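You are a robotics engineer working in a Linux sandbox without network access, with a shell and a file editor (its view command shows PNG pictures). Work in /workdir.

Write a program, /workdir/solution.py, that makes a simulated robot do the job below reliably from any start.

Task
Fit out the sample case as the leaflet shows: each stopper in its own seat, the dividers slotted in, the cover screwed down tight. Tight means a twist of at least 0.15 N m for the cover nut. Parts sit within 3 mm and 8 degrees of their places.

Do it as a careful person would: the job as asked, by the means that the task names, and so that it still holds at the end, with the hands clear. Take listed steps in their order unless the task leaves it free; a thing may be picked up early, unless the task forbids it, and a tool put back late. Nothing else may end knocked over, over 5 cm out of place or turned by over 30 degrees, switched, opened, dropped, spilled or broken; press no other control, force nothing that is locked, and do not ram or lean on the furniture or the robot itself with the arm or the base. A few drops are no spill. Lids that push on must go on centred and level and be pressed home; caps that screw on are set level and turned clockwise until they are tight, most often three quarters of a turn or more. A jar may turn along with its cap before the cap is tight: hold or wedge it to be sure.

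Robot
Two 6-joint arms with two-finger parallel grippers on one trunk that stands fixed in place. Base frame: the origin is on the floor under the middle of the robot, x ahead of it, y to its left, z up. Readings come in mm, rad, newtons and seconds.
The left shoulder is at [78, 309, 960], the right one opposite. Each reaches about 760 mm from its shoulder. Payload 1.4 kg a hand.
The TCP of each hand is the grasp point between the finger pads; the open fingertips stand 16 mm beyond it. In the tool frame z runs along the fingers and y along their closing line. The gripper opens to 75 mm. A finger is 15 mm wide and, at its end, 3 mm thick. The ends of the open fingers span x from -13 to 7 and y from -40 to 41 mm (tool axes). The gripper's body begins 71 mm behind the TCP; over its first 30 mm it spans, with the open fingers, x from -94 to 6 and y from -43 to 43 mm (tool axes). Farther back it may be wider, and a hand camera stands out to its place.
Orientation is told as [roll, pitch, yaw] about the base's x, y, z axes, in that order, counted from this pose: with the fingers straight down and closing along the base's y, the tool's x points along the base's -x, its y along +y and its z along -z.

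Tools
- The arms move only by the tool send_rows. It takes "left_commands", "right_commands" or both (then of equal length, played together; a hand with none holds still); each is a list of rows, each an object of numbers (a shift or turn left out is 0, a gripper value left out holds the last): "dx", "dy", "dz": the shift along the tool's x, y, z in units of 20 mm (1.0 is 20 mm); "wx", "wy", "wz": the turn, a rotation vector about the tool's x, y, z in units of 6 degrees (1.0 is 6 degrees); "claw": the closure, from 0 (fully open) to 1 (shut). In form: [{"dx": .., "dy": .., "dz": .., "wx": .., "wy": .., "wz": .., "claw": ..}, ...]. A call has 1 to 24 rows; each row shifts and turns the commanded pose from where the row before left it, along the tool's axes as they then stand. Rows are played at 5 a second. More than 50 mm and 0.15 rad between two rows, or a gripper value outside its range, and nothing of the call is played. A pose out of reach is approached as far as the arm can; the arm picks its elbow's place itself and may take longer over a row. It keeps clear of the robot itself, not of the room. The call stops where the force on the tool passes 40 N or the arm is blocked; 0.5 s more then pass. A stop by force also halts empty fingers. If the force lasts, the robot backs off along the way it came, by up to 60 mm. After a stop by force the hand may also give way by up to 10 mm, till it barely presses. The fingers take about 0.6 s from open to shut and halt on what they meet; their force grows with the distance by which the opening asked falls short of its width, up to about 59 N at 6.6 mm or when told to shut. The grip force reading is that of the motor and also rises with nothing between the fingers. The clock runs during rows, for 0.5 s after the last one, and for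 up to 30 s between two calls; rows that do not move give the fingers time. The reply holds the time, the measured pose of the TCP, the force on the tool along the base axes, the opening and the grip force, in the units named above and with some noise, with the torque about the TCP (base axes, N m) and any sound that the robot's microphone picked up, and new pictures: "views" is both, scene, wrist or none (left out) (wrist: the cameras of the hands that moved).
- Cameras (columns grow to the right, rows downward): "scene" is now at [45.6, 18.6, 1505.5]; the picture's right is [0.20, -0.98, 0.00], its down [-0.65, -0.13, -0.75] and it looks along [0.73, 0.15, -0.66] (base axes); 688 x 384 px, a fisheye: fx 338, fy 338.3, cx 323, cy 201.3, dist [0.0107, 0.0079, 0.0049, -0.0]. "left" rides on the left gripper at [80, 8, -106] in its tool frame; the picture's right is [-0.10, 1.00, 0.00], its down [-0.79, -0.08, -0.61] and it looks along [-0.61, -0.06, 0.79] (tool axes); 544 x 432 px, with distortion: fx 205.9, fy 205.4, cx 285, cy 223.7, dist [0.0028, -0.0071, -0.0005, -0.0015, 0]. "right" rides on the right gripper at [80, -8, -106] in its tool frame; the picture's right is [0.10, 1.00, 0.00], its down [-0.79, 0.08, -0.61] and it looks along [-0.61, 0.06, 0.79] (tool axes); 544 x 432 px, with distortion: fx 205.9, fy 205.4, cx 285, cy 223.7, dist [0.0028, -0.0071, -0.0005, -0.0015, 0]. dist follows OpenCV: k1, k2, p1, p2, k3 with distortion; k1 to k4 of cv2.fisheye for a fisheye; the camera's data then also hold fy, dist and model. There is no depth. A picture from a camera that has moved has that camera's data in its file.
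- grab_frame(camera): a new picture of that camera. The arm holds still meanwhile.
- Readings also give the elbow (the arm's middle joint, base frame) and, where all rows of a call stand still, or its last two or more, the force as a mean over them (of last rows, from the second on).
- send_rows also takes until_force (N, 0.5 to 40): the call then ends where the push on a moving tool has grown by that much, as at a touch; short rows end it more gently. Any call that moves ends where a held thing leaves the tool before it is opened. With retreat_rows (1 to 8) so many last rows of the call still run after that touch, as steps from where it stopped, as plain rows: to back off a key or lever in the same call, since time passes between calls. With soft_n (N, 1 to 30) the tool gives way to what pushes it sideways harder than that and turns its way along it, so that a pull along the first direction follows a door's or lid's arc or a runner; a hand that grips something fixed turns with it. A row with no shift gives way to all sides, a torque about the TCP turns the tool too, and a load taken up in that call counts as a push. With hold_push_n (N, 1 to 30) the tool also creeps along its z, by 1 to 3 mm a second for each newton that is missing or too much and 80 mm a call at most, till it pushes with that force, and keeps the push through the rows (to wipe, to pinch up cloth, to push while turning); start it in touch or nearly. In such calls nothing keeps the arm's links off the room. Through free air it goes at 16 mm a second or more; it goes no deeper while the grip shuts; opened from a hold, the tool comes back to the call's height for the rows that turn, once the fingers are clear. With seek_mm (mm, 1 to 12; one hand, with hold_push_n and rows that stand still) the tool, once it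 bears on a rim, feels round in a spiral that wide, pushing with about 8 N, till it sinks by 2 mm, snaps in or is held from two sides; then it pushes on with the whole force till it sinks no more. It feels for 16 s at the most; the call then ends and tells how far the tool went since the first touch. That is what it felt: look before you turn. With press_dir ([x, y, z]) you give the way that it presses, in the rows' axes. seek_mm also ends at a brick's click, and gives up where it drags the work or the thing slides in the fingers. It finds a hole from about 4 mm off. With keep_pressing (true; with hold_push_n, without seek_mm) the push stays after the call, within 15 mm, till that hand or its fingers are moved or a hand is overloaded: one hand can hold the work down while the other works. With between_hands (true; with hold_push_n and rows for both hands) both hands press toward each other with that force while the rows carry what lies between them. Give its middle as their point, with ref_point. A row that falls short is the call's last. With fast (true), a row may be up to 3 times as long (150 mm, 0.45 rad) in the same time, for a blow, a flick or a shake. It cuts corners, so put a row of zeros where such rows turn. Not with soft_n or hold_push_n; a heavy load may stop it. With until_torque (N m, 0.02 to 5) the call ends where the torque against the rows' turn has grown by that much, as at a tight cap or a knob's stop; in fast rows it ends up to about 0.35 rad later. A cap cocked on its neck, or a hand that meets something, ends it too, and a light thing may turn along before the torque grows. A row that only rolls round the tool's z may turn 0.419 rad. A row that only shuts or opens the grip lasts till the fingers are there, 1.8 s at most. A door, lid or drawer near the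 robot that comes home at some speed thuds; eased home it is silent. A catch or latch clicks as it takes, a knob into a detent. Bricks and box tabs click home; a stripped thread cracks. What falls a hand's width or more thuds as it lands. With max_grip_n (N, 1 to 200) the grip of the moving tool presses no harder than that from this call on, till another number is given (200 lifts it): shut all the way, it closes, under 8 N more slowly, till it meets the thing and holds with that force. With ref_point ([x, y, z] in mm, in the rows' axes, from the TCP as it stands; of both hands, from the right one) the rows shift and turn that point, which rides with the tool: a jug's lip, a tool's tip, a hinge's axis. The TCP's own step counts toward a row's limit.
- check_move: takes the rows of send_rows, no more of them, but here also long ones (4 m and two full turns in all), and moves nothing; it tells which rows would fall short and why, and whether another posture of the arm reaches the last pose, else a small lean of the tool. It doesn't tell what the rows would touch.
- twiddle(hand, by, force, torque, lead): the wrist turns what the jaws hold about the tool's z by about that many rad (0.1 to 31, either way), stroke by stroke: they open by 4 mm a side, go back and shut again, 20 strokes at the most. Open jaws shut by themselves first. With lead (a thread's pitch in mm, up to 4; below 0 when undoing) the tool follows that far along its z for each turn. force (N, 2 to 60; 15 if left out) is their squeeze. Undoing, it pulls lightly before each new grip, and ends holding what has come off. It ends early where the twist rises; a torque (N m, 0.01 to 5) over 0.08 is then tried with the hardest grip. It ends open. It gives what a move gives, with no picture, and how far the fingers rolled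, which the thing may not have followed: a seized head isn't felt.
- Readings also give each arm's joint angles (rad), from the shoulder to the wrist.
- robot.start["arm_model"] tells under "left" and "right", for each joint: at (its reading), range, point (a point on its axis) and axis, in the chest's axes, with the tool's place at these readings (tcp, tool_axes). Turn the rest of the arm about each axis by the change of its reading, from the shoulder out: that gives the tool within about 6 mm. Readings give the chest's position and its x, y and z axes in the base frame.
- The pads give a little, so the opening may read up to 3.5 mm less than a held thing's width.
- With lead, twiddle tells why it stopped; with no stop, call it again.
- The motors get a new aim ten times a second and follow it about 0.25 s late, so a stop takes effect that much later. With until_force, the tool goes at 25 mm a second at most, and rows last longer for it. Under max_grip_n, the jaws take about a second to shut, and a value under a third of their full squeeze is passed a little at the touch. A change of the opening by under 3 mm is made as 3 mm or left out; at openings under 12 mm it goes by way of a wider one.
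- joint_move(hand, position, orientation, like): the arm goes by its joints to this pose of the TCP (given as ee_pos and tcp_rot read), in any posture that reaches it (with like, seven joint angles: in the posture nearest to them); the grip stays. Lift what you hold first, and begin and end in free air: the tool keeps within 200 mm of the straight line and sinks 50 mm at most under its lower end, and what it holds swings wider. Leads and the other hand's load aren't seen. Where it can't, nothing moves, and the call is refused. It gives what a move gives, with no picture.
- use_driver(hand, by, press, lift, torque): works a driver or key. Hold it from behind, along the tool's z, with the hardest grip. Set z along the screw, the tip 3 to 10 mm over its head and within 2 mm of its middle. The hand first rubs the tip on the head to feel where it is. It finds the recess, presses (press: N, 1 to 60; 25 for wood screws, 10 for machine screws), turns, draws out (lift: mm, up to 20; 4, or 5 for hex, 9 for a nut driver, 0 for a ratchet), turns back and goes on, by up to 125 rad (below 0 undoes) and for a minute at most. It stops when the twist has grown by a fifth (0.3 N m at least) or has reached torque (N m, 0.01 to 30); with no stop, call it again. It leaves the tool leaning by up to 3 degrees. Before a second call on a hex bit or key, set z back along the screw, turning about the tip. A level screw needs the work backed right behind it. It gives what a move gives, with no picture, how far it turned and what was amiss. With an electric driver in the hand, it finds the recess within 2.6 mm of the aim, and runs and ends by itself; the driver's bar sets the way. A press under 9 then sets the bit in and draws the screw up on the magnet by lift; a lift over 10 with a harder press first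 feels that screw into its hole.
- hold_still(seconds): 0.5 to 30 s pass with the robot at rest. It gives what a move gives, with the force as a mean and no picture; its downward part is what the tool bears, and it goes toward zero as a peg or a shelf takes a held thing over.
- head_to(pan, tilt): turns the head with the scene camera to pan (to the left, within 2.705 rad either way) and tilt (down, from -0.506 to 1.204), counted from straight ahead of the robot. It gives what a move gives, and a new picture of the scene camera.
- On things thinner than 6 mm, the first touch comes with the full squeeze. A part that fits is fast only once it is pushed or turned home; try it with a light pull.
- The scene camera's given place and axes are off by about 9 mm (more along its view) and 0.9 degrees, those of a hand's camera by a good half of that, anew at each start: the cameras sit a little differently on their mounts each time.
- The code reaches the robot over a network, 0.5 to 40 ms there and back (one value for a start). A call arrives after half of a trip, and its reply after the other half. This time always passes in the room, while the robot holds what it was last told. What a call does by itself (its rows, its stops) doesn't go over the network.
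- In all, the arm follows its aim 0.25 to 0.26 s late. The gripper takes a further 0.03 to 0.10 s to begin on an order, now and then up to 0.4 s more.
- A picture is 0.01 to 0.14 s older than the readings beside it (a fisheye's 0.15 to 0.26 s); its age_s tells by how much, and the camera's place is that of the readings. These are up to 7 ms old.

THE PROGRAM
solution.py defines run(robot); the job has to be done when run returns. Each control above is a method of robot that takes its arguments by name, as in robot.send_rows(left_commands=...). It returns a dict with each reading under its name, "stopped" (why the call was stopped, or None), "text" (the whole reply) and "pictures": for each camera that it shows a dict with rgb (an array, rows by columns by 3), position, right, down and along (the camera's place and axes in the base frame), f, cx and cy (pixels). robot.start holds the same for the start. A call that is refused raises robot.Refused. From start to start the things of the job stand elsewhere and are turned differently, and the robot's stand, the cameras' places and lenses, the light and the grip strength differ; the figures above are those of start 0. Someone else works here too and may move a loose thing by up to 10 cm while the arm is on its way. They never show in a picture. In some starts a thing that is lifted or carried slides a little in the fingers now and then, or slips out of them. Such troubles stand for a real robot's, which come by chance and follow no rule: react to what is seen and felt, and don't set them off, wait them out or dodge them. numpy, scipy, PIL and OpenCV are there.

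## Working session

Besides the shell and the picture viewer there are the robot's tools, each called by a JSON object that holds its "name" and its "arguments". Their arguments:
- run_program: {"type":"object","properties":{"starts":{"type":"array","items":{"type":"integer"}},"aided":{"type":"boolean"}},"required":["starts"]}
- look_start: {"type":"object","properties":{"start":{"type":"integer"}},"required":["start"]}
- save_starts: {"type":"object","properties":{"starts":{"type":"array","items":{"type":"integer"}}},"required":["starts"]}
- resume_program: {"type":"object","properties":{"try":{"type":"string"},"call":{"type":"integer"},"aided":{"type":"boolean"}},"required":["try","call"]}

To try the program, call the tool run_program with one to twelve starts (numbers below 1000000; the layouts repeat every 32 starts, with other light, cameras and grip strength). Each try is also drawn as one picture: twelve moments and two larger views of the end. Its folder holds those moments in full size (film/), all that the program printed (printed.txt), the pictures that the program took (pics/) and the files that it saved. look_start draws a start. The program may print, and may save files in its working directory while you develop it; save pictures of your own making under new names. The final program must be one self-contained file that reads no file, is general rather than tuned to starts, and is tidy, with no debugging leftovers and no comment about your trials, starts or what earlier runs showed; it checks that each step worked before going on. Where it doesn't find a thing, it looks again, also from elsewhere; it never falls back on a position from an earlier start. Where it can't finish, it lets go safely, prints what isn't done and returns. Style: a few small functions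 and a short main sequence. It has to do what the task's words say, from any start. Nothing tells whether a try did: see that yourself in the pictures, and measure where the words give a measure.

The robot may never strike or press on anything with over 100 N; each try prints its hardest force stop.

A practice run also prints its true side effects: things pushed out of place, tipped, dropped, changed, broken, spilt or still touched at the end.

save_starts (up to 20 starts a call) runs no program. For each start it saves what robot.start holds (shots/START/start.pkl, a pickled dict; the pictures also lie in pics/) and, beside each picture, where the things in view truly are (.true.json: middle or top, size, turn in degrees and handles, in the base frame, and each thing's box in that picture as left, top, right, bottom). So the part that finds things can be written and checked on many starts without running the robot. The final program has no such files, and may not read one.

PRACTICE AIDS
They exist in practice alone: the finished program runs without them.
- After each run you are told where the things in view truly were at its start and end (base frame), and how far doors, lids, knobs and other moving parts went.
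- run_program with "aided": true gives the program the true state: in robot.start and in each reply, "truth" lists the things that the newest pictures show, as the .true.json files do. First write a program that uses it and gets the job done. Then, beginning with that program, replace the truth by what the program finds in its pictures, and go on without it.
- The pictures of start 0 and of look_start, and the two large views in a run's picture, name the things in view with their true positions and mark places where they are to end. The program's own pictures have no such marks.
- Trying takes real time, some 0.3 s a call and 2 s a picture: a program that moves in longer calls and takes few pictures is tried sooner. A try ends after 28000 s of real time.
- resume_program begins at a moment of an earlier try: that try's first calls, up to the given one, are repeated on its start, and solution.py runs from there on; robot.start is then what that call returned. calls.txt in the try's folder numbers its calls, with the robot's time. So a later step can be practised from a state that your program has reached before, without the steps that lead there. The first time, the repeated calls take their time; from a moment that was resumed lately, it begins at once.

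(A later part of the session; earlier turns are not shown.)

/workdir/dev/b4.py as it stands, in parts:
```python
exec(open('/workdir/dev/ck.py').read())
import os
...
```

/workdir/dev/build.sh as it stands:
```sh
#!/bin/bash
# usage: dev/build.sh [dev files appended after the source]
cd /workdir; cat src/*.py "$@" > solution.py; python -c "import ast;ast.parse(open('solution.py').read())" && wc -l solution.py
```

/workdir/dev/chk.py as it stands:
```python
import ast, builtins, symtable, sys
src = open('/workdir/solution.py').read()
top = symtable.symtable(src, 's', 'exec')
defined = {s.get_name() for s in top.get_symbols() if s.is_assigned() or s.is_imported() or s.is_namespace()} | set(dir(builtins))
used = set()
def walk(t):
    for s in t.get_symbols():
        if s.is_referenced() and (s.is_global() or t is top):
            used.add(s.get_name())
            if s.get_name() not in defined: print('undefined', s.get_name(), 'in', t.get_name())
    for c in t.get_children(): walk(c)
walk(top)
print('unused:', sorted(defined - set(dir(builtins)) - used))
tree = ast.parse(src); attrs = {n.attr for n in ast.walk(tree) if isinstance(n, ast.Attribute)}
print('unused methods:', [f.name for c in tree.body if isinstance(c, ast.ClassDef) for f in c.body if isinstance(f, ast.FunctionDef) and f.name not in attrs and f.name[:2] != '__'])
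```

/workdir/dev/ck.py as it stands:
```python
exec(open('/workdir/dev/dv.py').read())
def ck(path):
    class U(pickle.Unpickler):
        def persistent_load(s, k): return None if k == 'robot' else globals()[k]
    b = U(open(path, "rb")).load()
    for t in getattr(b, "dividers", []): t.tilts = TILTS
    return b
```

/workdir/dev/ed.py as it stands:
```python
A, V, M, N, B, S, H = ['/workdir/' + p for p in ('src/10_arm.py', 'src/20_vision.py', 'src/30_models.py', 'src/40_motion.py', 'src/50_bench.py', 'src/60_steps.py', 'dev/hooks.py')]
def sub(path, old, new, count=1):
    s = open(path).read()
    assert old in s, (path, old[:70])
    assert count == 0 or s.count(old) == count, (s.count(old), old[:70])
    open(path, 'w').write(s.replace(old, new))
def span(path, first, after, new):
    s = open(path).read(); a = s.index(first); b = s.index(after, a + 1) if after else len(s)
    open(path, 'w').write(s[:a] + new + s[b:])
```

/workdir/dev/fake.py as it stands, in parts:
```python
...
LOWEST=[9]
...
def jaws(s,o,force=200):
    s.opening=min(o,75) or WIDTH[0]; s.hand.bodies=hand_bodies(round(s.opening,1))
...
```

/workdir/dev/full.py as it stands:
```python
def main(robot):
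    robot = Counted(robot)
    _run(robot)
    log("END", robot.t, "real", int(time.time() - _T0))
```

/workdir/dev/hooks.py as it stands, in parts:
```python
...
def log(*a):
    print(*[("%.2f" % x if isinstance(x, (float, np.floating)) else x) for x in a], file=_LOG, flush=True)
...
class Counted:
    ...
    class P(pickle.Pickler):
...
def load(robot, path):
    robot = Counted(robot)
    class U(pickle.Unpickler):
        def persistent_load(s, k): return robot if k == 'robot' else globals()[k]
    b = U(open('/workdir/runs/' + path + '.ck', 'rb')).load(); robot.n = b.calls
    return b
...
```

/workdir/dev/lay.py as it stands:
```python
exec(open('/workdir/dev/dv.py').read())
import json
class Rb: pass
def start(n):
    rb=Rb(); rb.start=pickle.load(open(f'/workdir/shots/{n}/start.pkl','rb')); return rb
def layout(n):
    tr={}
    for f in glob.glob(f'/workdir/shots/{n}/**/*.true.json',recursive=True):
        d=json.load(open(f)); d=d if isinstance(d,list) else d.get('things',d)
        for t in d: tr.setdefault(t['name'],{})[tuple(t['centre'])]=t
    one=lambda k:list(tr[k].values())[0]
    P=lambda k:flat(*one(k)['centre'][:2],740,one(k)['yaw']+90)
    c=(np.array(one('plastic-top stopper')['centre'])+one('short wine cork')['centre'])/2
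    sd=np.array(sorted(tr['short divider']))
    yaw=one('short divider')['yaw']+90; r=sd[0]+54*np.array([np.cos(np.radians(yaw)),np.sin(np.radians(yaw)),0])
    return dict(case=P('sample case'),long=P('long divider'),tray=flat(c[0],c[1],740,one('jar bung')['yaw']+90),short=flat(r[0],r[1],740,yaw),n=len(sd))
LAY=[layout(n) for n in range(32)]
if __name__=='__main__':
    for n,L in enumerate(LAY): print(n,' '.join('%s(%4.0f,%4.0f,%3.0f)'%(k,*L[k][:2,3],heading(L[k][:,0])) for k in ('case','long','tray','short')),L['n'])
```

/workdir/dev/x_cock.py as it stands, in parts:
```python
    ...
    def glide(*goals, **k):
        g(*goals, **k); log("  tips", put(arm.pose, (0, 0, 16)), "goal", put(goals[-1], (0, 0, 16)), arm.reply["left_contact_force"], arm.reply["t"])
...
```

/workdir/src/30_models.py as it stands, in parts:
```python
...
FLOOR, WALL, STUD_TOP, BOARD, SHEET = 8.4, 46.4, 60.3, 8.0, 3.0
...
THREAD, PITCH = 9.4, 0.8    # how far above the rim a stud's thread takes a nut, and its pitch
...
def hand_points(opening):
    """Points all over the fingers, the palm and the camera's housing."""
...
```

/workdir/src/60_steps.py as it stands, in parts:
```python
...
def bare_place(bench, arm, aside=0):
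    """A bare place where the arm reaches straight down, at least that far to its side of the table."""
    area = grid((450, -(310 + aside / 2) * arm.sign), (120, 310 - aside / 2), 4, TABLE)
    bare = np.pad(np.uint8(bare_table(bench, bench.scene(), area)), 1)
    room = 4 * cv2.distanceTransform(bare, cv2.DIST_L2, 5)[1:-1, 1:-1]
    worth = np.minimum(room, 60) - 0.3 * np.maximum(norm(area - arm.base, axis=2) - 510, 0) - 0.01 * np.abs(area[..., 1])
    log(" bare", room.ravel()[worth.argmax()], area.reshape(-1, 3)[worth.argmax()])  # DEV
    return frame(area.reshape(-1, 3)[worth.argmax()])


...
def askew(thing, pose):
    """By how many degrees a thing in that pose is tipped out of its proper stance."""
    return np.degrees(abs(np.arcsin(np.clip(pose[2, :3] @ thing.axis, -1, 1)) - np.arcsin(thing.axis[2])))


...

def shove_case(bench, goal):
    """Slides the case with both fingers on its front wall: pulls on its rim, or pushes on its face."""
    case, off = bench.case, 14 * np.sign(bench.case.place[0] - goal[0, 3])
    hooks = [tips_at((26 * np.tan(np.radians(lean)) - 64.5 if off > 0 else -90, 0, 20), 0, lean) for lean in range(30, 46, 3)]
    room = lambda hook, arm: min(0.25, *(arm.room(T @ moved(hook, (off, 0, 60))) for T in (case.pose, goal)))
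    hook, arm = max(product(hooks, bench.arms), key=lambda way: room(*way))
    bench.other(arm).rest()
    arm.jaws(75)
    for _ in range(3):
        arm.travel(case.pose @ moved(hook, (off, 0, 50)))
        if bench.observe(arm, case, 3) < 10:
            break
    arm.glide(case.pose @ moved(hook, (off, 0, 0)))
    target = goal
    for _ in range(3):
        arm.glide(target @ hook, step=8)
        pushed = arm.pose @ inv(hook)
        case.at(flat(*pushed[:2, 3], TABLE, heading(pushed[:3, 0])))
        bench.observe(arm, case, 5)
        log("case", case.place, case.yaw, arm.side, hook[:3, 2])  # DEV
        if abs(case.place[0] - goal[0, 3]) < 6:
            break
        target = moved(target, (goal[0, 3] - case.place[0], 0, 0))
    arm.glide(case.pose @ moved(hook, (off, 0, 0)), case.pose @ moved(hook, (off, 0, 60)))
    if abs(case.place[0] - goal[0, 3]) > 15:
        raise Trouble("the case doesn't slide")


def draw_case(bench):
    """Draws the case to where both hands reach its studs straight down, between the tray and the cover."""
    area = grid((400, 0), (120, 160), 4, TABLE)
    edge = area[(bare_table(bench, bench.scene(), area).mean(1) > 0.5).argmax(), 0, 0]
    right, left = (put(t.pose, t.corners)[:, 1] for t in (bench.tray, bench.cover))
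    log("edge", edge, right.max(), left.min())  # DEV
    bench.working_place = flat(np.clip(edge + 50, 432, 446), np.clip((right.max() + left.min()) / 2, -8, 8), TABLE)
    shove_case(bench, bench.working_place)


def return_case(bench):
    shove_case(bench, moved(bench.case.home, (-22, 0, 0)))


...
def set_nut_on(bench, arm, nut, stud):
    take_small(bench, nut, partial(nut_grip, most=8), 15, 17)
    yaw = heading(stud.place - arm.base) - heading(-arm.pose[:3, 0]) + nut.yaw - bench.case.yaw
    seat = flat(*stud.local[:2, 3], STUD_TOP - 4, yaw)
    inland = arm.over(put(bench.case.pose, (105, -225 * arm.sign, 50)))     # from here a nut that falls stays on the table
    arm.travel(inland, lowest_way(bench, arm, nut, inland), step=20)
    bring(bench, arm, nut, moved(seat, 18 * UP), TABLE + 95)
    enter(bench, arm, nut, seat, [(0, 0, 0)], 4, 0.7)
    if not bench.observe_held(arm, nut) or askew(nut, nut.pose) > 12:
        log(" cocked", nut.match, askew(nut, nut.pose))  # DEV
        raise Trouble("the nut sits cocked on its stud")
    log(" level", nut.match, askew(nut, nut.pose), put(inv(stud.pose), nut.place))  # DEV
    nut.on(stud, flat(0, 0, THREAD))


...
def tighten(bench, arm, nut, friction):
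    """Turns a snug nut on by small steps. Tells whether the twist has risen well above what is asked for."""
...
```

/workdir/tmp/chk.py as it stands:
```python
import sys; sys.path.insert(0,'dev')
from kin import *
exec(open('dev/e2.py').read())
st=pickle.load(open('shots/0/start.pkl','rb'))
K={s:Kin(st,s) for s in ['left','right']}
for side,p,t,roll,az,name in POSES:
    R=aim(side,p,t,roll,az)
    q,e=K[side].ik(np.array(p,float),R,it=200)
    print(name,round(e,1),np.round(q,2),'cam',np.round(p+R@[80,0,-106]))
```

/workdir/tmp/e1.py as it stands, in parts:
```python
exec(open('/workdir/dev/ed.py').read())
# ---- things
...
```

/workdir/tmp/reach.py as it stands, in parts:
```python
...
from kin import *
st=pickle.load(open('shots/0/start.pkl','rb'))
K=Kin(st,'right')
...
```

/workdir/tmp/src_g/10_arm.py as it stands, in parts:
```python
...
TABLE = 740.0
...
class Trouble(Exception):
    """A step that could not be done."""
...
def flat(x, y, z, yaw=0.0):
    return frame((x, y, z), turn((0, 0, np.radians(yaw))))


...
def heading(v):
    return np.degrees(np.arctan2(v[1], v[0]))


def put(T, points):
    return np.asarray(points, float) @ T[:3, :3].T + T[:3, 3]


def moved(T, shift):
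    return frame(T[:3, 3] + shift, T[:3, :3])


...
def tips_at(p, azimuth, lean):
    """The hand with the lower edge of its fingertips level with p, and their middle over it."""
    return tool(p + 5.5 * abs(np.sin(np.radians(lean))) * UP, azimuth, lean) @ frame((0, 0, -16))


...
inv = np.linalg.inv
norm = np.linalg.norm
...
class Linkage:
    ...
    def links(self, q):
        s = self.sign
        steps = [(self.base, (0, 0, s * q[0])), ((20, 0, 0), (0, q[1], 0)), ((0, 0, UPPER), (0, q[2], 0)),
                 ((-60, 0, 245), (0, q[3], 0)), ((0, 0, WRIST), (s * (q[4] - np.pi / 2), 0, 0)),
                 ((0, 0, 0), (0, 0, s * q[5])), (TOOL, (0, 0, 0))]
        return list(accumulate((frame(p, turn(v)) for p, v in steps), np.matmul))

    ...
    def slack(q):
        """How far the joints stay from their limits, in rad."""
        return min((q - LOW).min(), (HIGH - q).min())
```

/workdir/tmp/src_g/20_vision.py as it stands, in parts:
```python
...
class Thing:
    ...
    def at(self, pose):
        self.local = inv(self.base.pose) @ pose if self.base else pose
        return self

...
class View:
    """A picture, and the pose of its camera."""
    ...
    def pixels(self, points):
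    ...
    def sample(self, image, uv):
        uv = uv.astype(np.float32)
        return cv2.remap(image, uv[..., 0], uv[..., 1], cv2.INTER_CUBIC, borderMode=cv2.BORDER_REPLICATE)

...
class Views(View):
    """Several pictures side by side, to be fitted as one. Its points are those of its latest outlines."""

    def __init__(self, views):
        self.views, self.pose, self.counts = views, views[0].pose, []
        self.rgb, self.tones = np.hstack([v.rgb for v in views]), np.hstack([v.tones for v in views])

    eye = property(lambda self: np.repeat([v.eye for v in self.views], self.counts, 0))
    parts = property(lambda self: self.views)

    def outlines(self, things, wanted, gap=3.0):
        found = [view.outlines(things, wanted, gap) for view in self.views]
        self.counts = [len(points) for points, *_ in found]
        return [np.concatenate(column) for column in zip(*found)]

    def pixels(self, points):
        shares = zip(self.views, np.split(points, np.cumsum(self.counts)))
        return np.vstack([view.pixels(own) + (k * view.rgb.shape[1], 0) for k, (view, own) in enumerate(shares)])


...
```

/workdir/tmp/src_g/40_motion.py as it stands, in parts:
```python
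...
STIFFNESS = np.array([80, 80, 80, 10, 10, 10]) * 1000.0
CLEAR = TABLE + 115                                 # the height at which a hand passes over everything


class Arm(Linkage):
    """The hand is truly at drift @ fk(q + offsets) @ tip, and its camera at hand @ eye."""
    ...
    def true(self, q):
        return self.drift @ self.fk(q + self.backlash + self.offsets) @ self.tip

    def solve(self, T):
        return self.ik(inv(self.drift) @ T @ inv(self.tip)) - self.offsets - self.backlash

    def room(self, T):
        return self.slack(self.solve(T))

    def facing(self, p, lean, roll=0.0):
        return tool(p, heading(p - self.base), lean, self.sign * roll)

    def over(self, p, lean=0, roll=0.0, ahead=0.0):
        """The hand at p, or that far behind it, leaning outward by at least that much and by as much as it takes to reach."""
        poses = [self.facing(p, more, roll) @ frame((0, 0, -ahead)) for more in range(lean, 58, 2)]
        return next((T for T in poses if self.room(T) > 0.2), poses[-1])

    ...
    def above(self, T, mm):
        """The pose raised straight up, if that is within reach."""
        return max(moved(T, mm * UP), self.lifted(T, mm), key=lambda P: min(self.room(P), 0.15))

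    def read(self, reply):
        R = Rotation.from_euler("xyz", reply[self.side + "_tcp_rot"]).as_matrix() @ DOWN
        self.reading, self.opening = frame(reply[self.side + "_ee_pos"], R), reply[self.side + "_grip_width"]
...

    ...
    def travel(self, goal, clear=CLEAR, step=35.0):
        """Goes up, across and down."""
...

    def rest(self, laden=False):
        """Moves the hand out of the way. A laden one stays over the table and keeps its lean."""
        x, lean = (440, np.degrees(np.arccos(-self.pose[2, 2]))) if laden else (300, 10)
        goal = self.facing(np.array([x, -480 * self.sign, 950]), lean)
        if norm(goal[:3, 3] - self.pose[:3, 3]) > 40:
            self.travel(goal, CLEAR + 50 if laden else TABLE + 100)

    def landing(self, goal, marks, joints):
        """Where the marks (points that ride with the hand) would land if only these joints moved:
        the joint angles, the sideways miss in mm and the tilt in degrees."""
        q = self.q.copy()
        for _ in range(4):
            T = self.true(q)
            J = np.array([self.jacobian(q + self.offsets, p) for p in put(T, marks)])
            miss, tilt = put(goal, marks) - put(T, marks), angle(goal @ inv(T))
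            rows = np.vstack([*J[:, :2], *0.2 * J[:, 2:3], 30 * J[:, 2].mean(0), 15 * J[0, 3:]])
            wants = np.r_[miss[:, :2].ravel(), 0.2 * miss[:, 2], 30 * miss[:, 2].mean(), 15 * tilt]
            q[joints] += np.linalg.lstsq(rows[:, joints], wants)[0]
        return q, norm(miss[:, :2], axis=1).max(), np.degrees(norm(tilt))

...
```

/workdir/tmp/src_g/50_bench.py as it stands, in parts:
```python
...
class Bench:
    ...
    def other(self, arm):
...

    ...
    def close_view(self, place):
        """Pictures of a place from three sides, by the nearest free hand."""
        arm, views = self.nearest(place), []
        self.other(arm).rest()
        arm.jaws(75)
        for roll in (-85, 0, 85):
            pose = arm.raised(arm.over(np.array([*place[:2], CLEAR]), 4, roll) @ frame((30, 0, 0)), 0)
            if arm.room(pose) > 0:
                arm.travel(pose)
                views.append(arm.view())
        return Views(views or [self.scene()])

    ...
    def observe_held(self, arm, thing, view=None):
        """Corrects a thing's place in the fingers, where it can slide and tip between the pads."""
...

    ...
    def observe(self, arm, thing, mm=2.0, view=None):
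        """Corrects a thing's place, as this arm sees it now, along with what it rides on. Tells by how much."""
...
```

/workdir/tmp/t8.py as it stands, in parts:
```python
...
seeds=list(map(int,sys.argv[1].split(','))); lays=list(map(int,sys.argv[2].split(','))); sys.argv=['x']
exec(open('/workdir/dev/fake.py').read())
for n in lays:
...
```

View /workdir/tmp/a.png

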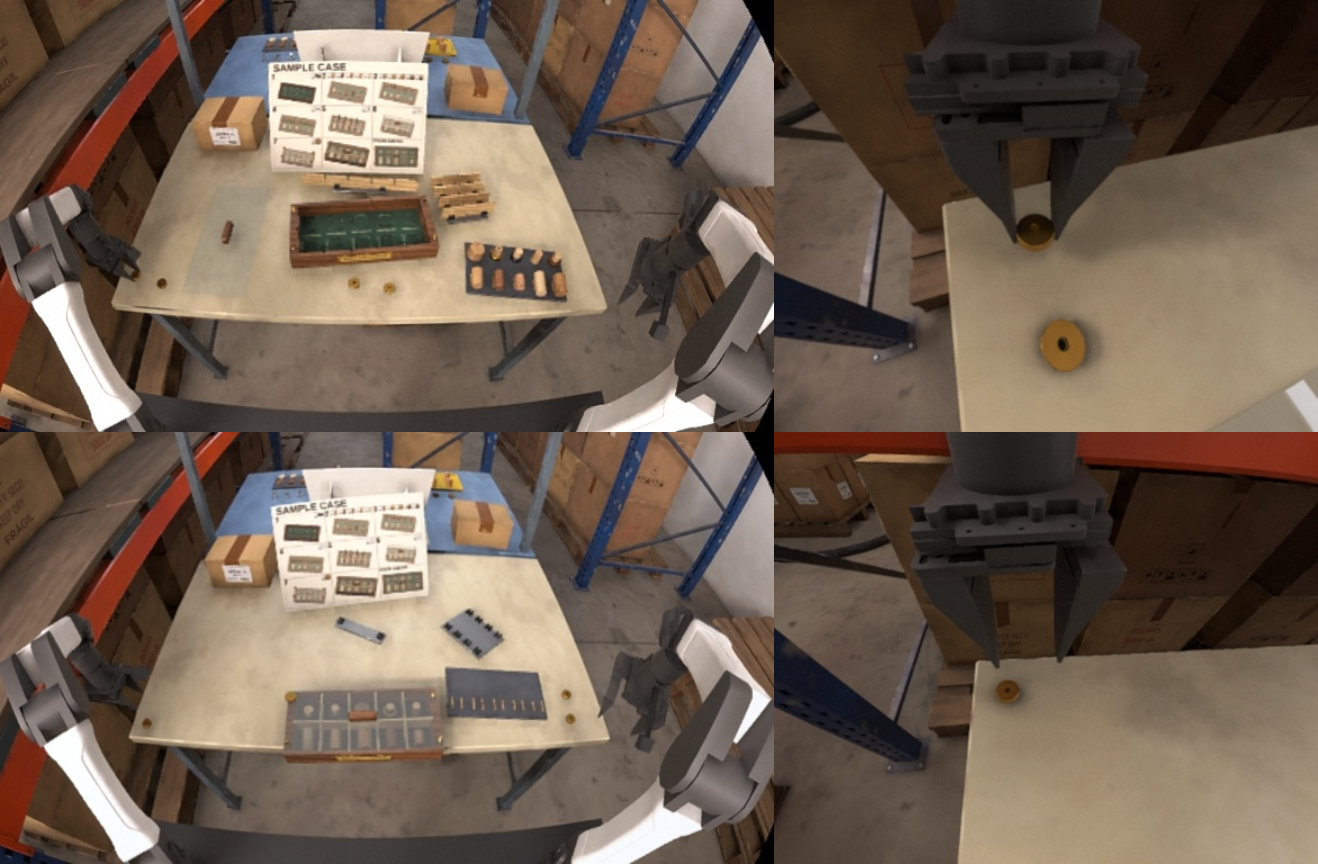

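```bash
cd /workdir && cat > tmp/q.py <<'E'
exec(open('/workdir/dev/ck.py').read())
import glob, json
run='053_start37'
b=ck('runs/%s/tr580.ck'%run); a=b.left
st=pickle.load(open('shots/37/start.pkl','rb')) if os.path.exists('shots/37/start.pkl') else pickle.load(open('shots/0/start.pkl','rb'))
def mk(cam,f,pose,flip):
    im=cv2.imread('runs/%s/%s.jpg'%(run,f))[:,:,::-1]
    if flip: im=im[::-1,::-1]
    d=dict(st['pictures'][cam]); d['rgb']=np.ascontiguousarray(im); return View(d,pose)
vs=[mk('scene','f578',b.scene_pose,0),mk('left','f579',a.pose@a.eye,1)]
xs=np.arange(350,750,10.)
ys=np.arange(560,1000,10.); zs=np.arange(1300,700,-10.)
out=[]
for v in vs:
    r,g,bl=np.moveaxis(v.rgb,2,0); m=((r>2.2*g)&(r>50)).astype(np.float32)
    S=np.array([[v.sample(m,v.pixels(np.c_[xs,xs*0+y,xs*0+z])[None]).mean() for y in ys] for z in zs]); out.append(S)
print('    ',''.join(str(int(y//100)) for y in ys)); print('    ',''.join(str(int(y//10%10)) for y in ys))
for z,A,B in zip(zs,*out): print('%4d'%z,''.join('#' if p>.5 and q>.5 else 's' if p>.5 else 'h' if q>.5 else '.' for p,q in zip(A,B)))
for f in ['054_start57/tr061','053_start37/tr580']:
    a=ck('runs/'+f+'.ck').left; P=put(a.pose,hand_points(40)); print(P[P[:,1].argmax()], [T[:3,3].round() for T in a.links(a.q)[2:]], -a.pose[:3,0])
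E
python tmp/q.py; grep -n "def hand_bodies" -A26 src/*.py | cut -d- -f3- | cut -c1-170
```

```text
src/30_models.py:137:def hand_bodies(opening):
    """FINGER gives sections along the tool's z: the far edge's x, and the y of the inner and the outer face."""
    bodies = [Body([(x, s * (y + opening / 2), z) for z, far, *ys in FINGER[a:b] for x in (5.5, far) for y in ys], "hand", trust)
              for s in (-1, 1) for a, b, trust in ((0, 3, 1), (2, 4, 1), (3, 5, 0))]
    return bodies + [block((-94, 9), (-62, 62), (-120, -57), "hand", trust=0)]


@cache
def hand_points(opening):
    """Points all over the fingers, the palm and the camera's housing."""
    zs = np.r_[16:-20:-3, -20:-63:-7]
    far, inner, outer = (np.interp(-zs, [-row[0] for row in FINGER], [row[k] for row in FINGER]) for k in (1, 2, 3))
    points = [np.c_[5.5 + (far - 5.5) * share, s * (y + opening / 2), zs]
              for share in (0, 0.33, 0.67, 1) for y in (inner, outer) for s in (-1, 1)]
    palm = [(x, y, z) for x in (-94, -40, 9) for y in (-55, 0, 55) for z in (-62, -100)]
    return np.vstack(points + [palm, np.array(list(np.ndindex(2, 2, 2))) * [34, 54, 34] + [68, -27, -130]])Traceback (most recent call last):
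  File "/workdir/tmp/q.py", line 5, in <module>
    st=pickle.load(open('shots/37/start.pkl','rb')) if os.path.exists('shots/37/start.pkl') else pickle.load(open('shots/0/start.pkl','rb'))
                                                       ^^
NameError: name 'os' is not defined. Did you forget to import 'os'?
```

```bash
cd /workdir && sed -i 's/import glob, json/import glob, json, os/' tmp/q.py && python tmp/q.py
```

```text
     55556666666666777777777788888888889999999999
     67890123456789012345678901234567890123456789
1300 hhhhhhhhhhhhhhhhhhhhhhhhhhhhhhhhhhhhhhhhhhhh
1290 hhhhhhhhhhhhhhhhhhhhhhhhhhhhhhhhhhhhhhhhhhhh
1280 hhhhhhhhhhhhhhhhhhhhhhhhhhhhhhhhhhhhhhhhhhhh
1270 hhhhhhhhhhhhhhhhhhhhhhhhhhhhhhhhhhhhhhhhhhhh
1260 hhhhhhhhhhhhhhhhhhhhhhhhhhhhhhhhhhhhhhhhhhhh
1250 hhhhhhhhhhhhhhhhhhhhhhhhhhhhhhhhhhhhhhhhhhhh
1240 hhhhhhhhhhhhhhhhhhhhhhhhhhhhhhhhhhhhhhhhhhhh
1230 hhhhhhhhhhhhhhhhhhhhhhhhhhhhhhhhhhhhhhhhhhhh
1220 hhhhhhhhhhhhhhhhhhhhhhhhhhhhhhhhhhhhhhhhhhhh
1210 hhhhhhhhhhhhhhhhhhhhhhhhhhhhhhhhhhhhhhhhhhhh
1200 hhhhhhhhhhhhhhhhhhhhhhhhhhhhhhhhhhhhhhhhhhhh
1190 hhhhhhhhhhhhhhhhhhhhhhhhhhhhhhhhhhhhhhhhhhhh
1180 hhhhhhhhhhhhhhhhhhhhhhhhhhhhhhhhhhhhhhhhhhhh
1170 hhhhhhhhhhhhhhhhhhhhhhhhhhhhhhhhhhhhhhhhhhhh
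1160 hhhhhhhhhhhhhhhhhhhhhhhhhhhhhhhhhhhhhhhhhhhh
1150 hhhhhhhhhhhhhhhhhhhhhhhhhhhhhhhhhhhhhhhhhhhh
1140 hhhhhhhhhhhhhhhhhhhhhhhhhhhhhhhhhhhhhhhhhhhh
1130 hhhhhhhhhhhhhhhhhhhhhhhhhhhhhhhhhhhhhhhhhhhh
1120 hhhhhhhhhhhhhhhhhhhhhhhhhhhhhhhhhhhhhhhhhhhh
1110 hhhhhhhhhhhhhhhhhhhhhhhhhhhhhhhhhhhhhhhhhhhh
1100 hhhhhhhhhhhhhhhhhhhhhhhhhhhhhhhhhhhhhhhhhhhh
1090 hhhhhhhhhhhhhhhhhhhhhhhhhhhhhhhhhhhhhhhhhhhh
1080 hhhhhhhhhhhhhhhhhhhhhhhhhhhhhhhhhhhhhhhhhhhh
1070 hhhhhhhhhhhhhhhhhhhhhhhhhhhhhhhhhhhhhhhhhhh.
1060 hhhhhhhhhhhhhhhhhhhhhhhhhhhhhhhhhhhhhhhhhhh.
1050 #hhhhhhhhhhhhhhhhhhhhhhhhhhhhhhhhhhhhhhhhh..
1040 ###hhhhhhhhhhhhhhhhhhhhhhhhhhhhhhhhhhhhhhh..
1030 ###hhhhhhhhhhhhhhhhhhhhhhhhhhhhhhhhhhhhhh..h
1020 ###hhhhhhhhhhhhhhhhhhhhhhhhhhhhhhhhhhhhh..h.
1010 ###hhhhhhhhhhhhhhhhhhhhhhhhhhhhhhhhhhhhhh...
1000 ###hhhhhhhhhhhhhhhhhhhhhhhhhhhhhhhhhhhhh....
 990 h###hhhhhhhhhhhhhhhhhhhhhhhhhhhhhhhhhh......
 980 hh##hhhhhhhhhhhhhhhhhhhhhhhhhhhhhhhhh.......
 970 hhh##hhhhhhhhhhhhhhhhhhhhhhhhhhhhhhhh.......
 960 hhhh##hhhhhhhhhhhhhhhhhhhhhhhhhhhh.h........
 950 hhhhh##hhhhhhhhhhhhhhhhhhhhhhhhh............
 940 hhhhhhhhhhhhhhhhhhhhhhhhhhhhhhhh............
 930 .hhhhhhhhhhhhhhhhhhhhhhhhhhhhhh..h..........
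 920 ........hhhhhhhhhhhhhhhhhhhhhh..h...........
 910 ................h.hhhhhhhhhhhh.h............
 900 ..........................hhhh.h............
 890 ............................................
 880 ............................................
 870 ............................................
 860 ............................................
 850 ............................................
 840 ............................................
 830 ............................................
 820 ............................................
 810 ............................................
 800 ............................................
 790 ............................................
 780 ............................................
 770 ............................................
 760 ............................................
 750 ............................................
 740 ............................................
 730 ............................................
 720 ............................................
 710 ............................................
[420.52 636.02 882.88] [array([ 265.,  437., 1095.]), array([ 466.,  572., 1022.]), array([463., 570., 948.]), array([463., 570., 948.]), array([445., 522., 784.])] [ 0.22  0.98 -0.  ]
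[407.74 612.78 903.74] [array([ 241.,  427., 1131.]), array([ 444.,  568., 1082.]), array([ 443.,  567., 1008.]), array([ 443.,  567., 1008.]), array([438., 523., 842.])] [0.04 1.   0.04]
```

```bash
cd /workdir && sed -i 's/m=((r>2.2\*g)&(r>50))/m=((r>2.6*g)\&(r>(45 if v is vs[0] else 85)))/; s/zs=np.arange(1300,700,-10.)/zs=np.arange(1150,860,-10.)/; s/ys=np.arange(560,1000,10.)/ys=np.arange(500,800,10.)/; s/xs=np.arange(350,750,10.)/xs=np.arange(560,680,10.)/' tmp/q.py && python tmp/q.py; python - <<'E'
import cv2,numpy as np
a=cv2.imread('/workdir/runs/053_start30/f763.jpg'); b=cv2.imread('/workdir/runs/053_start37/f579.jpg')
g=lambda i:(255*(i/255)**.6).astype(np.uint8)
cv2.imwrite('/workdir/tmp/a.png',np.hstack([cv2.resize(g(a[:,:344]),(688,768)),cv2.resize(g(b),(967,768))]))
E
```

```text
     555555555566666666667777777777
     012345678901234567890123456789
1150 hhhhhhhhhhhhhhhhhhhhhhhhhhhhhh
1140 hhhhhhhhhhhhhhhhhhhhhhhhhhhhhh
1130 hhhhhhhhhhhhhhhhhhhhhhhhhhhhhh
1120 hhhhhhhhhhhhhhhhhhhhhhhhhhhhhh
1110 hh#hhhhhhhhhhhhhhhhhhhhhhhhhhh
1100 #hh##hhhhhhhhhhhhhhhhhhhhhhhhh
1090 ##hh##hhhhhhhhhhhhhhhhhhhhhhhh
1080 ####h###hhhhhhhhhhhhhhhhhhhhhh
1070 #####hh##hhhhhhhhhhhhhhhhhhhhh
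1060 #######h##hhhhhhhhhhhhhhhhhhhh
1050 ########h###hhhhhhhhhhhhhhhhhh
1040 h########hh##hhhhhhhhhhhhhhhhh
1030 hh#########h###hhhhhhhhhhhhhhh
1020 hhh#########h###hhhhhhhhhhhhhh
1010 hhhhh########hh##hhhhhhhhhhhhh
1000 hhhhhh########hh##hhhhhhhhhhhh
 990 hhhhhhh#########h#hhhhhhhhhhhh
 980 hhhhhhhh#########hhhhhhhhhhhhh
 970 hhhhhhhhh########hhhhhhhhhhhhh
 960 hhhhhhhhhh#######hhhhhhhhhhhhh
 950 hhhhhhhhhhh#####hhhhhhhhhhhhhh
 940 ..hhhhhhhhhhh###hhhhhhhhhhhhhh
 930 ......hhhhhhhh###hhhhhhhhhhhhh
 920 .............hh##hhhhhhhhhhhhh
 910 ................s...hhhhhhhhhh
 900 .................s............
 890 ..................s...........
 880 ..............................
 870 ..............................
[420.52 636.02 882.88] [array([ 265.,  437., 1095.]), array([ 466.,  572., 1022.]), array([463., 570., 948.]), array([463., 570., 948.]), array([445., 522., 784.])] [ 0.22  0.98 -0.  ]
[407.74 612.78 903.74] [array([ 241.,  427., 1131.]), array([ 444.,  568., 1082.]), array([ 443.,  567., 1008.]), array([ 443.,  567., 1008.]), array([438., 523., 842.])] [0.04 1.   0.04]
```

View /workdir/tmp/a.png

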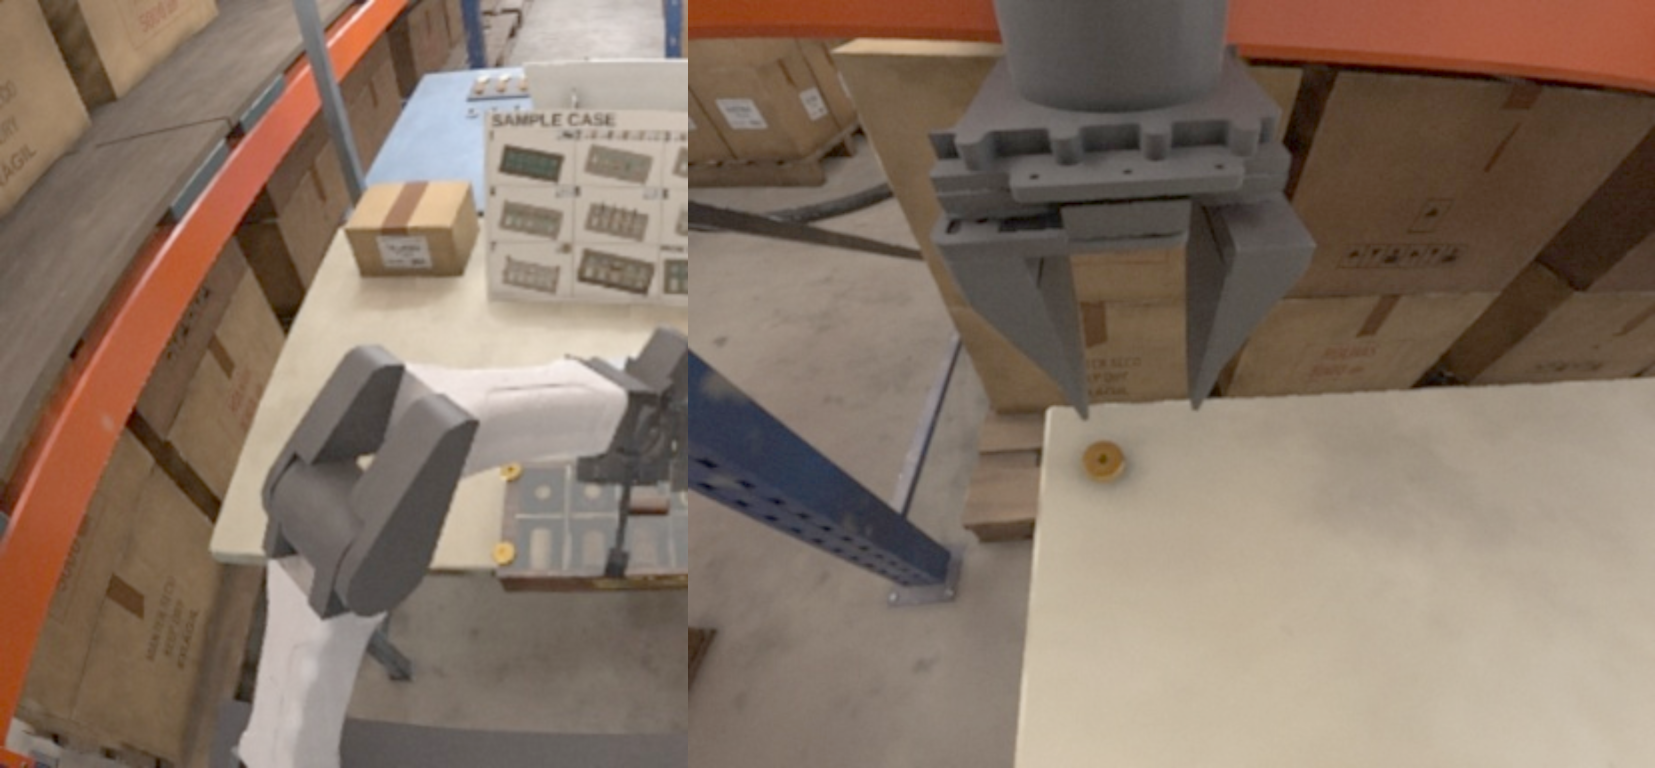

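```bash
cd /workdir && for r in runs/049_start* runs/053_start*; do echo -n "$r"; grep -m4 " bare\|^edge" $r/log.txt | head -2 | tr -s ' ' | tr '\n' ' '; grep -m1 "^edge" $r/log.txt; done; ls shots | wc -l; cat > tmp/q.py <<'E'
import json,glob,numpy as np
for s in range(32):
    f=glob.glob('/workdir/shots/%d/pics/*scene*.true.json'%s)+glob.glob('/workdir/shots/%d/*scene*.true.json'%s)
    if not f: continue
    T=json.load(open(f[0])); T=T if isinstance(T,list) else T.get('things',T)
    c=[t for t in T if t['name']=='case cover'][0]
    print(s,np.round(c['centre'][:2]),round(c['yaw']),end=' | ')
E
python tmp/q.py; grep -n "^FINGER" -A2 src/30_models.py; grep -n "def make_table" -A3 src/30_models.py; grep -c "\.room(" src/*.py
```

```text
runs/049_start27 bare 60.00 [442. 412. 740.]  bare 61.58 [434. 484. 740.] edge 360.00 -198.91 187.86
runs/049_start28 bare 60.73 [426. 440. 740.]  bare 59.96 [470. 504. 740.] edge 360.00 -201.41 217.42
runs/049_start29 bare 60.00 [438. 420. 740.]  bare 60.00 [438. 420. 740.] edge 360.00 -229.96 198.36
runs/049_start57 bare 60.00 [438. 468. 740.]  bare 60.00 [514. 468. 740.] edge 384.00 -236.17 249.40
runs/053_start30 bare 60.00 [438. 472. 740.]  bare 56.00 [434. 544. 740.] edge 380.00 -204.15 228.43
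runs/053_start31 bare 60.00 [410. 436. 740.]  bare 60.79 [490. 456. 740.] edge 364.00 -175.72 217.78
runs/053_start32 bare 60.00 [418. 508. 740.]  bare 59.94 [498. 496. 740.] edge 364.00 -213.35 213.45
runs/053_start33 bare 60.00 [490. 464. 740.]  bare 60.00 [418. 472. 740.] edge 368.00 -225.21 202.64
runs/053_start34 bare 60.00 [438. 388. 740.]  bare 62.38 [494. 448. 740.] edge 372.00 -256.81 176.90
runs/053_start35 bare 60.00 [418. 444. 740.]  bare 59.94 [498. 448. 740.] edge 360.00 -199.03 227.97
runs/053_start36 bare 60.00 [434. 276. 740.]  bare 61.58 [430. 356. 740.] edge 372.00 -186.50 217.89
runs/053_start37 bare 60.00 [458. 480. 740.]  bare 42.36 [446. 536. 740.] edge 372.00 -196.05 189.74
32
133:FINGER = [(16, -5.2, 0, 2.8), (2.5, -18.9, 0.3, 5.2), (-10.2, -28, 0.6, 7.5), (-45, -65, 4, 21.8), (-62, -80, 3, 27)]
134-
135-
30:def make_table():
31-    return Thing("table", [block((340, 1000), (-600, 600), (TABLE - 30, TABLE), "table", trust=0)])
32-
33-
src/10_arm.py:0
src/20_vision.py:0
src/30_models.py:0
src/40_motion.py:3
src/50_bench.py:2
src/60_steps.py:13Traceback (most recent call last):
  File "/workdir/tmp/q.py", line 6, in <module>
    c=[t for t in T if t['name']=='case cover'][0]
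      ~~~~~~~~~~~~~~~~~~~~~~~~~~~~~~~~~~~~~~~~~^^^
IndexError: list index out of range
```

```bash
cd /workdir && ls shots/0 shots/0/pics; for r in runs/049_start* runs/053_start* ; do f=$(ls $r/*.ck | head -1); [ -n "$f" ] && echo $f; done 2>/dev/null > tmp/cks.txt; cat dev/fake.py | head -70
```

```text
shots/0:
pics
start.pkl

shots/0/pics:
000_left.json
000_left.png
000_left.true.json
000_right.json
000_right.png
000_right.true.json
000_scene.json
000_scene.png
000_scene.true.json
# ideal robot, perfect sight: finds reach/planning failures over the layouts. usage: fake.py seed n n ..
__name__='x'; exec(open('/workdir/dev/lay.py').read())
import traceback
LOWEST=[9]
def go(self,q):
    LOWEST[0]=min(LOWEST[0],self.slack(q)); self.q=np.clip(q,LOW-.05,HIGH+.03); self.hand.at(self.true(self.q))
Arm.sync=lambda s:None; Arm.relax=lambda s:None; Arm.press=lambda s,*a:None; Arm.view=lambda s:None
def follow(s,path,push=0,**o):
    for q in path: go(s,q+[0,0.007*(push>1),0,0,0,0])
    if o.get('until_torque'): raise Trouble('torque')
Arm.follow=follow
def poise(s,goal,marks,within,above=0,tilt=1): go(s,s.solve(s.lifted(goal,above))); return True
Arm.poise=poise
def lower(s,goal,marks,beyond=0): go(s,s.solve(moved(goal,-beyond*UP))); return s.height(goal,marks)
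Arm.lower=lower
WIDTH=[4]
def jaws(s,o,force=200):
    s.opening=min(o,75) or WIDTH[0]; s.hand.bodies=hand_bodies(round(s.opening,1))
Arm.jaws=jaws
_take=take
def take(b,arm,t,hand,force,spare=14,width=None): WIDTH[0]=(width or t.width)-.5; _take(b,arm,t,hand,force,spare,width)
inspect=lambda b,a,t:t.on(b.case,t.seat)
Bench.align=lambda *a,**k:.9; Bench.observe=lambda *a,**k:0; Bench.look_again=lambda *a:None
def scene(s):
    for a in s.arms: a.rest(bool(s.held(a)))
Bench.scene=scene
def bare_table(b,view,area):
    P=area.reshape(-1,3); ok=(P[:,0]>EDGE[0])&(abs(P[:,1])<590)
    for t in b.things[1:]:
        L=put(inv(t.pose),P); ok&=~np.all(np.abs(L[:,:2])<t.corners[:,:2].max(0)+6,1)
    return ok.reshape(area.shape[:2])
EDGE=[0]
def setup(n,seed):
    rng=np.random.default_rng(seed*100+n); L=LAY[n]; b=Bench(start(n))
    off=flat(*rng.normal(0,5,2),0); J=lambda T:off@T
    for a in b.arms: a.offsets=rng.normal((0,5,0,25,0,0),(18,7,14,30,22,30))/1000; a.reply={'t':0,a.side+'_moment':[0,0,.5]}; go(a,a.q)
    b.case.at(J(L['case'])); b.tray.at(J(L['tray'])); b.long_rack.at(J(L['long'])); b.short_rack.at(J(L['short']))
    b.cover.at(flat(rng.uniform(550,685),rng.uniform(282,330),TABLE,rng.uniform(-110,-70))); EDGE[0]=b.case.place[0]-210
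    for nut,y in zip(b.nuts,(135,65,-35,-110)): nut.at(flat(EDGE[0]+rng.uniform(45,105),y+rng.uniform(-18,18),TABLE))
    b.things=[b.table,b.case,*b.studs,b.tray,*b.stoppers,b.short_rack,*b.short_dividers,b.long_rack,b.long_divider,b.cover,*b.nuts]
    b.case.home,b.cover.home=b.case.pose,b.cover.pose
    return b
if sys.argv[0].endswith('fake.py'):
  for n in map(int,sys.argv[2:]):
    b=setup(n,int(sys.argv[1])); out=[]
    for name,step,*things in plan(b)[1:]:
        if 'checked' in name: continue
        LOWEST[0]=9
        try: step(b,*things)
        except Trouble as e: out.append(f'FAIL {name}: {e} @{[f.name for f in traceback.extract_tb(e.__traceback__)][1:]}'); break
        if LOWEST[0]<0.0: out.append('%s %.2f'%(name[:18],LOWEST[0]))
    print(n,'; '.join(out),flush=True)
```

```bash
cd /workdir && cat > tmp/e.py <<'E'
exec(open('/workdir/dev/ed.py').read())
sub(N,'''CLEAR = TABLE + 115                                 # the height at which a hand passes over everything
''','''CLEAR = TABLE + 115                                 # the height at which a hand passes over everything
LEFTMOST = 590                                      # beyond this, shelving stands close beside the table
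BULK = np.array([*product((-94, 9), (-68, 68), (-55, -240)), *product([102], (-27, 27), [-115]), *product([0], (-40, 40), [16])])
''')
sub(N,'''    def room(self, T):
        return self.slack(self.solve(T))
''','''    def room(self, T):
        """How far a pose leaves the joints from their limits (rad), or the hand from the shelving (100 mm)."""
        return min(self.slack(self.solve(T)), (LEFTMOST - put(T, BULK)[:, 1].max()) / 100)
''')
span(N,'    def rest(self','    def landing','''    def rest(self, laden=False):
        """Moves the hand out of the way. A laden one stays over the table and keeps its lean."""
        x, y, lean = (440, 450, max(np.degrees(np.arccos(-self.pose[2, 2])), 14)) if laden else (300, 480, 10)
        goal = self.facing(np.array([x, -y * self.sign, 950]), lean)
        if norm(goal[:3, 3] - self.pose[:3, 3]) > 40:
            self.travel(goal, CLEAR + 50 if laden else TABLE + 100)

''')
sub(B,'''arm.over(np.array([*place[:2], CLEAR]), 4, roll)''','''arm.over(np.array([place[0], min(place[1], LEFTMOST - 130), CLEAR]), 4, roll)''')
sub(S,'''    worth = np.minimum(room, 60) - 0.3 * np.maximum(norm(area - arm.base, axis=2) - 510, 0) - 0.01 * np.abs(area[..., 1])
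''','''    beyond = 0.3 * np.maximum(norm(area - arm.base, axis=2) - 510, 0) + np.maximum(area[..., 1] + 105 - LEFTMOST, 0)
    worth = np.minimum(room, 60) - beyond - 0.01 * np.abs(area[..., 1])
''')
span(S,'def shove_case','def draw_case','''def shove_case(bench, goal, way, hooks, opening):
    """Slides the case ahead (way 1) or back (way -1) with both fingers, set on it in one of these hand poses."""
    case = bench.case
    behind = lambda hook, height: moved(hook, (-14 * way, 0, height))
    room = lambda hook, arm: min(0.25, *(arm.room(T @ behind(hook, 60)) for T in (case.pose, goal)))
    short = lambda: way * (goal[0, 3] - case.place[0])
    hook, arm = max(product(hooks, bench.arms), key=lambda option: room(*option))
    bench.other(arm).rest()
    arm.jaws(opening)
    for _ in range(3):
        arm.travel(case.pose @ behind(hook, 50))
        if bench.observe(arm, case, 3) < 10:
            break
    arm.glide(case.pose @ behind(hook, 0))
    target = goal
    for _ in range(3):
        if short() < 6:
            break
        arm.glide(target @ hook, step=8, push=max(way, 0))
        pushed = arm.pose @ inv(hook)
        case.at(flat(*pushed[:2, 3], TABLE, heading(pushed[:3, 0])))
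        bench.observe(arm, case, 5)
        log("case", case.place, case.yaw, arm.side, hook[:3, 2], pushed[:3, 3])  # DEV
        target = moved(target, (way * short(), 0, 0))
    arm.glide(case.pose @ behind(hook, 0), arm.above(case.pose @ behind(hook, 0), 60))
    if short() > 15:
        raise Trouble("the case doesn't slide")


''')
sub(S,'''    """Draws the case to where both hands reach its studs straight down, between the tray and the cover."""''','''    """Draws the case by its front wall to where both hands reach its studs straight down, between the tray and the cover."""''')
sub(S,'''    shove_case(bench, bench.working_place)
''','''    hooks = [tips_at((26 * np.tan(np.radians(lean)) - 64.5, 0, 20), 0, lean) for lean in range(30, 46, 3)]
    shove_case(bench, bench.working_place, -1, hooks, 75)
''')
sub(S,'''    shove_case(bench, moved(bench.case.home, (-22, 0, 0)))
''','''    """Pushes the closed case back by its handle."""
    hooks = [tips_at((-16, 0, WALL + 8), 0, lean) for lean in range(36, 49, 3)]
    shove_case(bench, moved(bench.case.home, (-22, 0, 0)), 1, hooks, 38)
''')
sub(S,'''    if not bench.observe_held(arm, nut) or askew(nut, nut.pose) > 12:
        log(" cocked", nut.match, askew(nut, nut.pose))  # DEV
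        raise Trouble("the nut sits cocked on its stud")
''','''    if not bench.observe_held(arm, nut) or askew(nut, nut.pose) > 12 or nut.place[2] > TABLE + STUD_TOP - 1.2:
        log(" cocked", nut.match, askew(nut, nut.pose), put(inv(stud.pose), nut.place))  # DEV
        raise Trouble("the nut has given way in the fingers")
''')
E
python tmp/e.py; dev/build.sh dev/hooks.py dev/full.py; python dev/chk.py; export OMP_NUM_THREADS=1; (timeout 560 python dev/fake.py 1 0 1 2 3 4 5 6 7 > tmp/f1.txt 2>&1 &) ; timeout 560 python dev/fake.py 2 24 25 26 27 28 29 30 31; cat tmp/f1.txt
```

```text
2211 solution.py
unused: ['extra', 'load', 'os', 'renew', 'snap', 'spy', 'truth', 'tt']
unused methods: []
24 FAIL a nut screwed tight: the nut jams high on its stud @['screw_nut']
25 FAIL a nut screwed tight: the nut jams high on its stud @['screw_nut']
26 FAIL a nut screwed tight: the nut jams high on its stud @['screw_nut']
27 FAIL a nut screwed tight: the nut jams high on its stud @['screw_nut']
28 FAIL a nut screwed tight: the nut jams high on its stud @['screw_nut']
29 FAIL a nut screwed tight: the nut jams high on its stud @['screw_nut']
30 FAIL a nut screwed tight: the nut jams high on its stud @['screw_nut']
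31 FAIL a nut screwed tight: the nut jams high on its stud @['screw_nut']
0 FAIL a nut screwed tight: the nut jams high on its stud @['screw_nut']
1 FAIL a nut screwed tight: the nut jams high on its stud @['screw_nut']
2 FAIL a nut screwed tight: the nut jams high on its stud @['screw_nut']
3 FAIL a nut screwed tight: the nut jams high on its stud @['screw_nut']
4 FAIL a nut screwed tight: the nut jams high on its stud @['screw_nut']
5 FAIL a nut screwed tight: the nut jams high on its stud @['screw_nut']
6 FAIL a nut screwed tight: the nut jams high on its stud @['screw_nut']
7 FAIL a nut screwed tight: the nut jams high on its stud @['screw_nut']
```

```bash
cd /workdir && for s in 30 32; do awk '/TROUBLE planted/{n=1} n' runs/054_start$s/log.txt | grep -v "  m \|nudge\|poise\| fit \|trouble \|SAVED\|spot\|hints" | head -42 | cut -c1-130; echo ====; done
python - <<'E'
exec(open('/workdir/dev/ed.py').read())
F='/workdir/dev/fake.py'
sub(F,"LOWEST[0]=min(LOWEST[0],self.slack(q));","LOWEST[0]=min(LOWEST[0],self.slack(q)); YMAX[0]=max(YMAX[0],put(self.true(q),BULK)[:,1].max());")
sub(F,"LOWEST=[9]\n","LOWEST=[9]; YMAX=[0]; PITCH=1e-9\n")
sub(F,"        LOWEST[0]=9\n","        LOWEST[0]=9; YMAX[0]=0\n")
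sub(F,"    print(n,","        if YMAX[0]>592: out.append('%s y%.0f'%(name[:18],YMAX[0]))\n    print(n,")
sub(F,"inspect=lambda","_tighten=tighten\ndef tighten(b,a,n,f): n.local[2,3]=4; return _tighten(b,a,n,f)\ninspect=lambda")
E
export OMP_NUM_THREADS=1; (timeout 560 python dev/fake.py 1 8 9 10 11 12 13 14 15 > tmp/f1.txt 2>&1 &) ; timeout 560 python dev/fake.py 2 16 17 18 19 20 21 22 23; sleep 5; cat tmp/f1.txt
```

```text
TROUBLE planted 561.40
  again case [432.17  10.94 740.  ] 1.35
  again cover nut [ 490.87 -145.73  795.8 ] 1.35
 pose [-0.   0.   9.4] 0.00 False
TROUBLE the nut isn't level on its stud 581.10
  again case [432.12  11.   740.  ] 1.31
  gain 0.16 0.83 [ 478.2  -147.6   792.59] [ 0.   -0.05  1.  ]
  again cover nut [ 478.2  -147.6   789.69] 0.00
 pose [-12.3    0.58   3.29] 2.72 True
 gripped 25.00 [0.1  0.66 0.34]
 entered -3.20
 seated [-0.21  0.99 -0.16]
 level 0.89 0.98 [-1.61  0.13  8.56]
 t101:0.05
STUD [ 378.78 -149.88  786.4 ] ('off', -2.5)
STEP few_strokes cover nut 664.30 call 497 real 814
 pose [ 126.04 -384.36  -46.4 ] 0.00 False
 gripped 24.20 [ 0.8   0.97 -1.36]
 entered -5.56
 seated [ 0.06  1.48 -0.81]
 spoil -1.32
 spoil [-3.13  0.21 -2.92]
 level 0.86 1.21 [ 3.44  2.4  12.66]
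 t101:0.04
STEP return_case 722.90 call 540 real 907
  tips [321.43   8.56 810.61] goal [325.59   7.26 812.75] [0.0, -0.1, 1.5] 735.80
  tips [324.22   7.93 761.8 ] goal [326.56   7.48 762.75] [0.4, 0.0, 0.9] 737.70
  tips [455.48  11.41 761.88] goal [468.79  12.32 762.75] [-5.0, 1.8, 1.3] 742.20
case [543.09   4.44 740.  ] -4.91 left [ 0.5   0.   -0.87]
  tips [473.86  10.91 763.87] goal [484.23  12.32 762.75] [-6.9, 2.0, 3.7] 744.00
case [561.03   4.1  740.  ] -5.10 left [ 0.5   0.   -0.87]
  tips [459.92  14.19 821.72] goal [457.44  13.34 822.75] [0.7, 0.7, -1.5] 746.30
END 746.30 real 934
====
TROUBLE planted 560.70
  again case [436.44   1.51 740.  ] 1.57
  again cover nut [ 495.74 -154.93  795.8 ] 1.57
 pose [0.  0.  9.4] 0.00 False
TROUBLE the nut isn't level on its stud 580.10
  again case [436.37   1.4  740.  ] 1.47
  gain -0.09 0.82 [ 531.18 -168.39  741.13] [-0.01  0.02  1.  ]
  again cover nut [ 531.18 -168.39  740.15] 0.00
 pose [ 35.8  -13.11 -46.25] 1.42 True
 gripped 24.80 [ 0.28  0.65 -0.17]
 entered -4.40
 seated [-0.02  0.08  0.49]
 level 0.86 0.70 [ 0.03  0.02 10.57]
 t101:0.05
STUD [ 384.38 -157.34  786.4 ] ('off', -2.5)
STEP few_strokes cover nut 673.20 call 511 real 820
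 pose [ 118.88 -375.58  -46.4 ] 0.00 False
 gripped 24.80 [ 1.68 -0.08  1.31]
 entered -4.95
 seated [ 0.72  0.85 -0.17]
 spoil -1.33
 spoil [-2.86 -0.06 -2.88]
 level 0.90 0.33 [ 3.36  1.39 13.45]
 t101:0.04
STEP return_case 737.90 call 560 real 909
  tips [328.42   1.53 808.6 ] goal [330.94  -0.68 812.75] [-0.2, 0.7, 0.8] 751.00
  tips [329.5    1.06 760.24] goal [330.98   0.59 762.75] [-0.2, 0.1, 2.1] 752.50
  tips [454.87  16.39 762.58] goal [467.05  20.92 762.75] [-5.1, 0.3, 2.7] 756.90
case [543.47  15.96 740.  ] -0.68 left [ 0.5   0.   -0.87]
  tips [469.44  17.31 765.75] goal [480.62  20.92 762.75] [-7.2, 2.2, 4.7] 758.60
case [557.5   16.48 740.  ] -0.99 left [ 0.5   0.   -0.87]
  tips [456.62  21.43 821.8 ] goal [453.51  18.27 822.75] [0.4, -0.1, -0.6] 760.90
END 760.90 real 937
====
16 
17 
18 
19 
20 
21 
22 
23 
8 
9 
10 
11 
12 
13 
14 
15 
```

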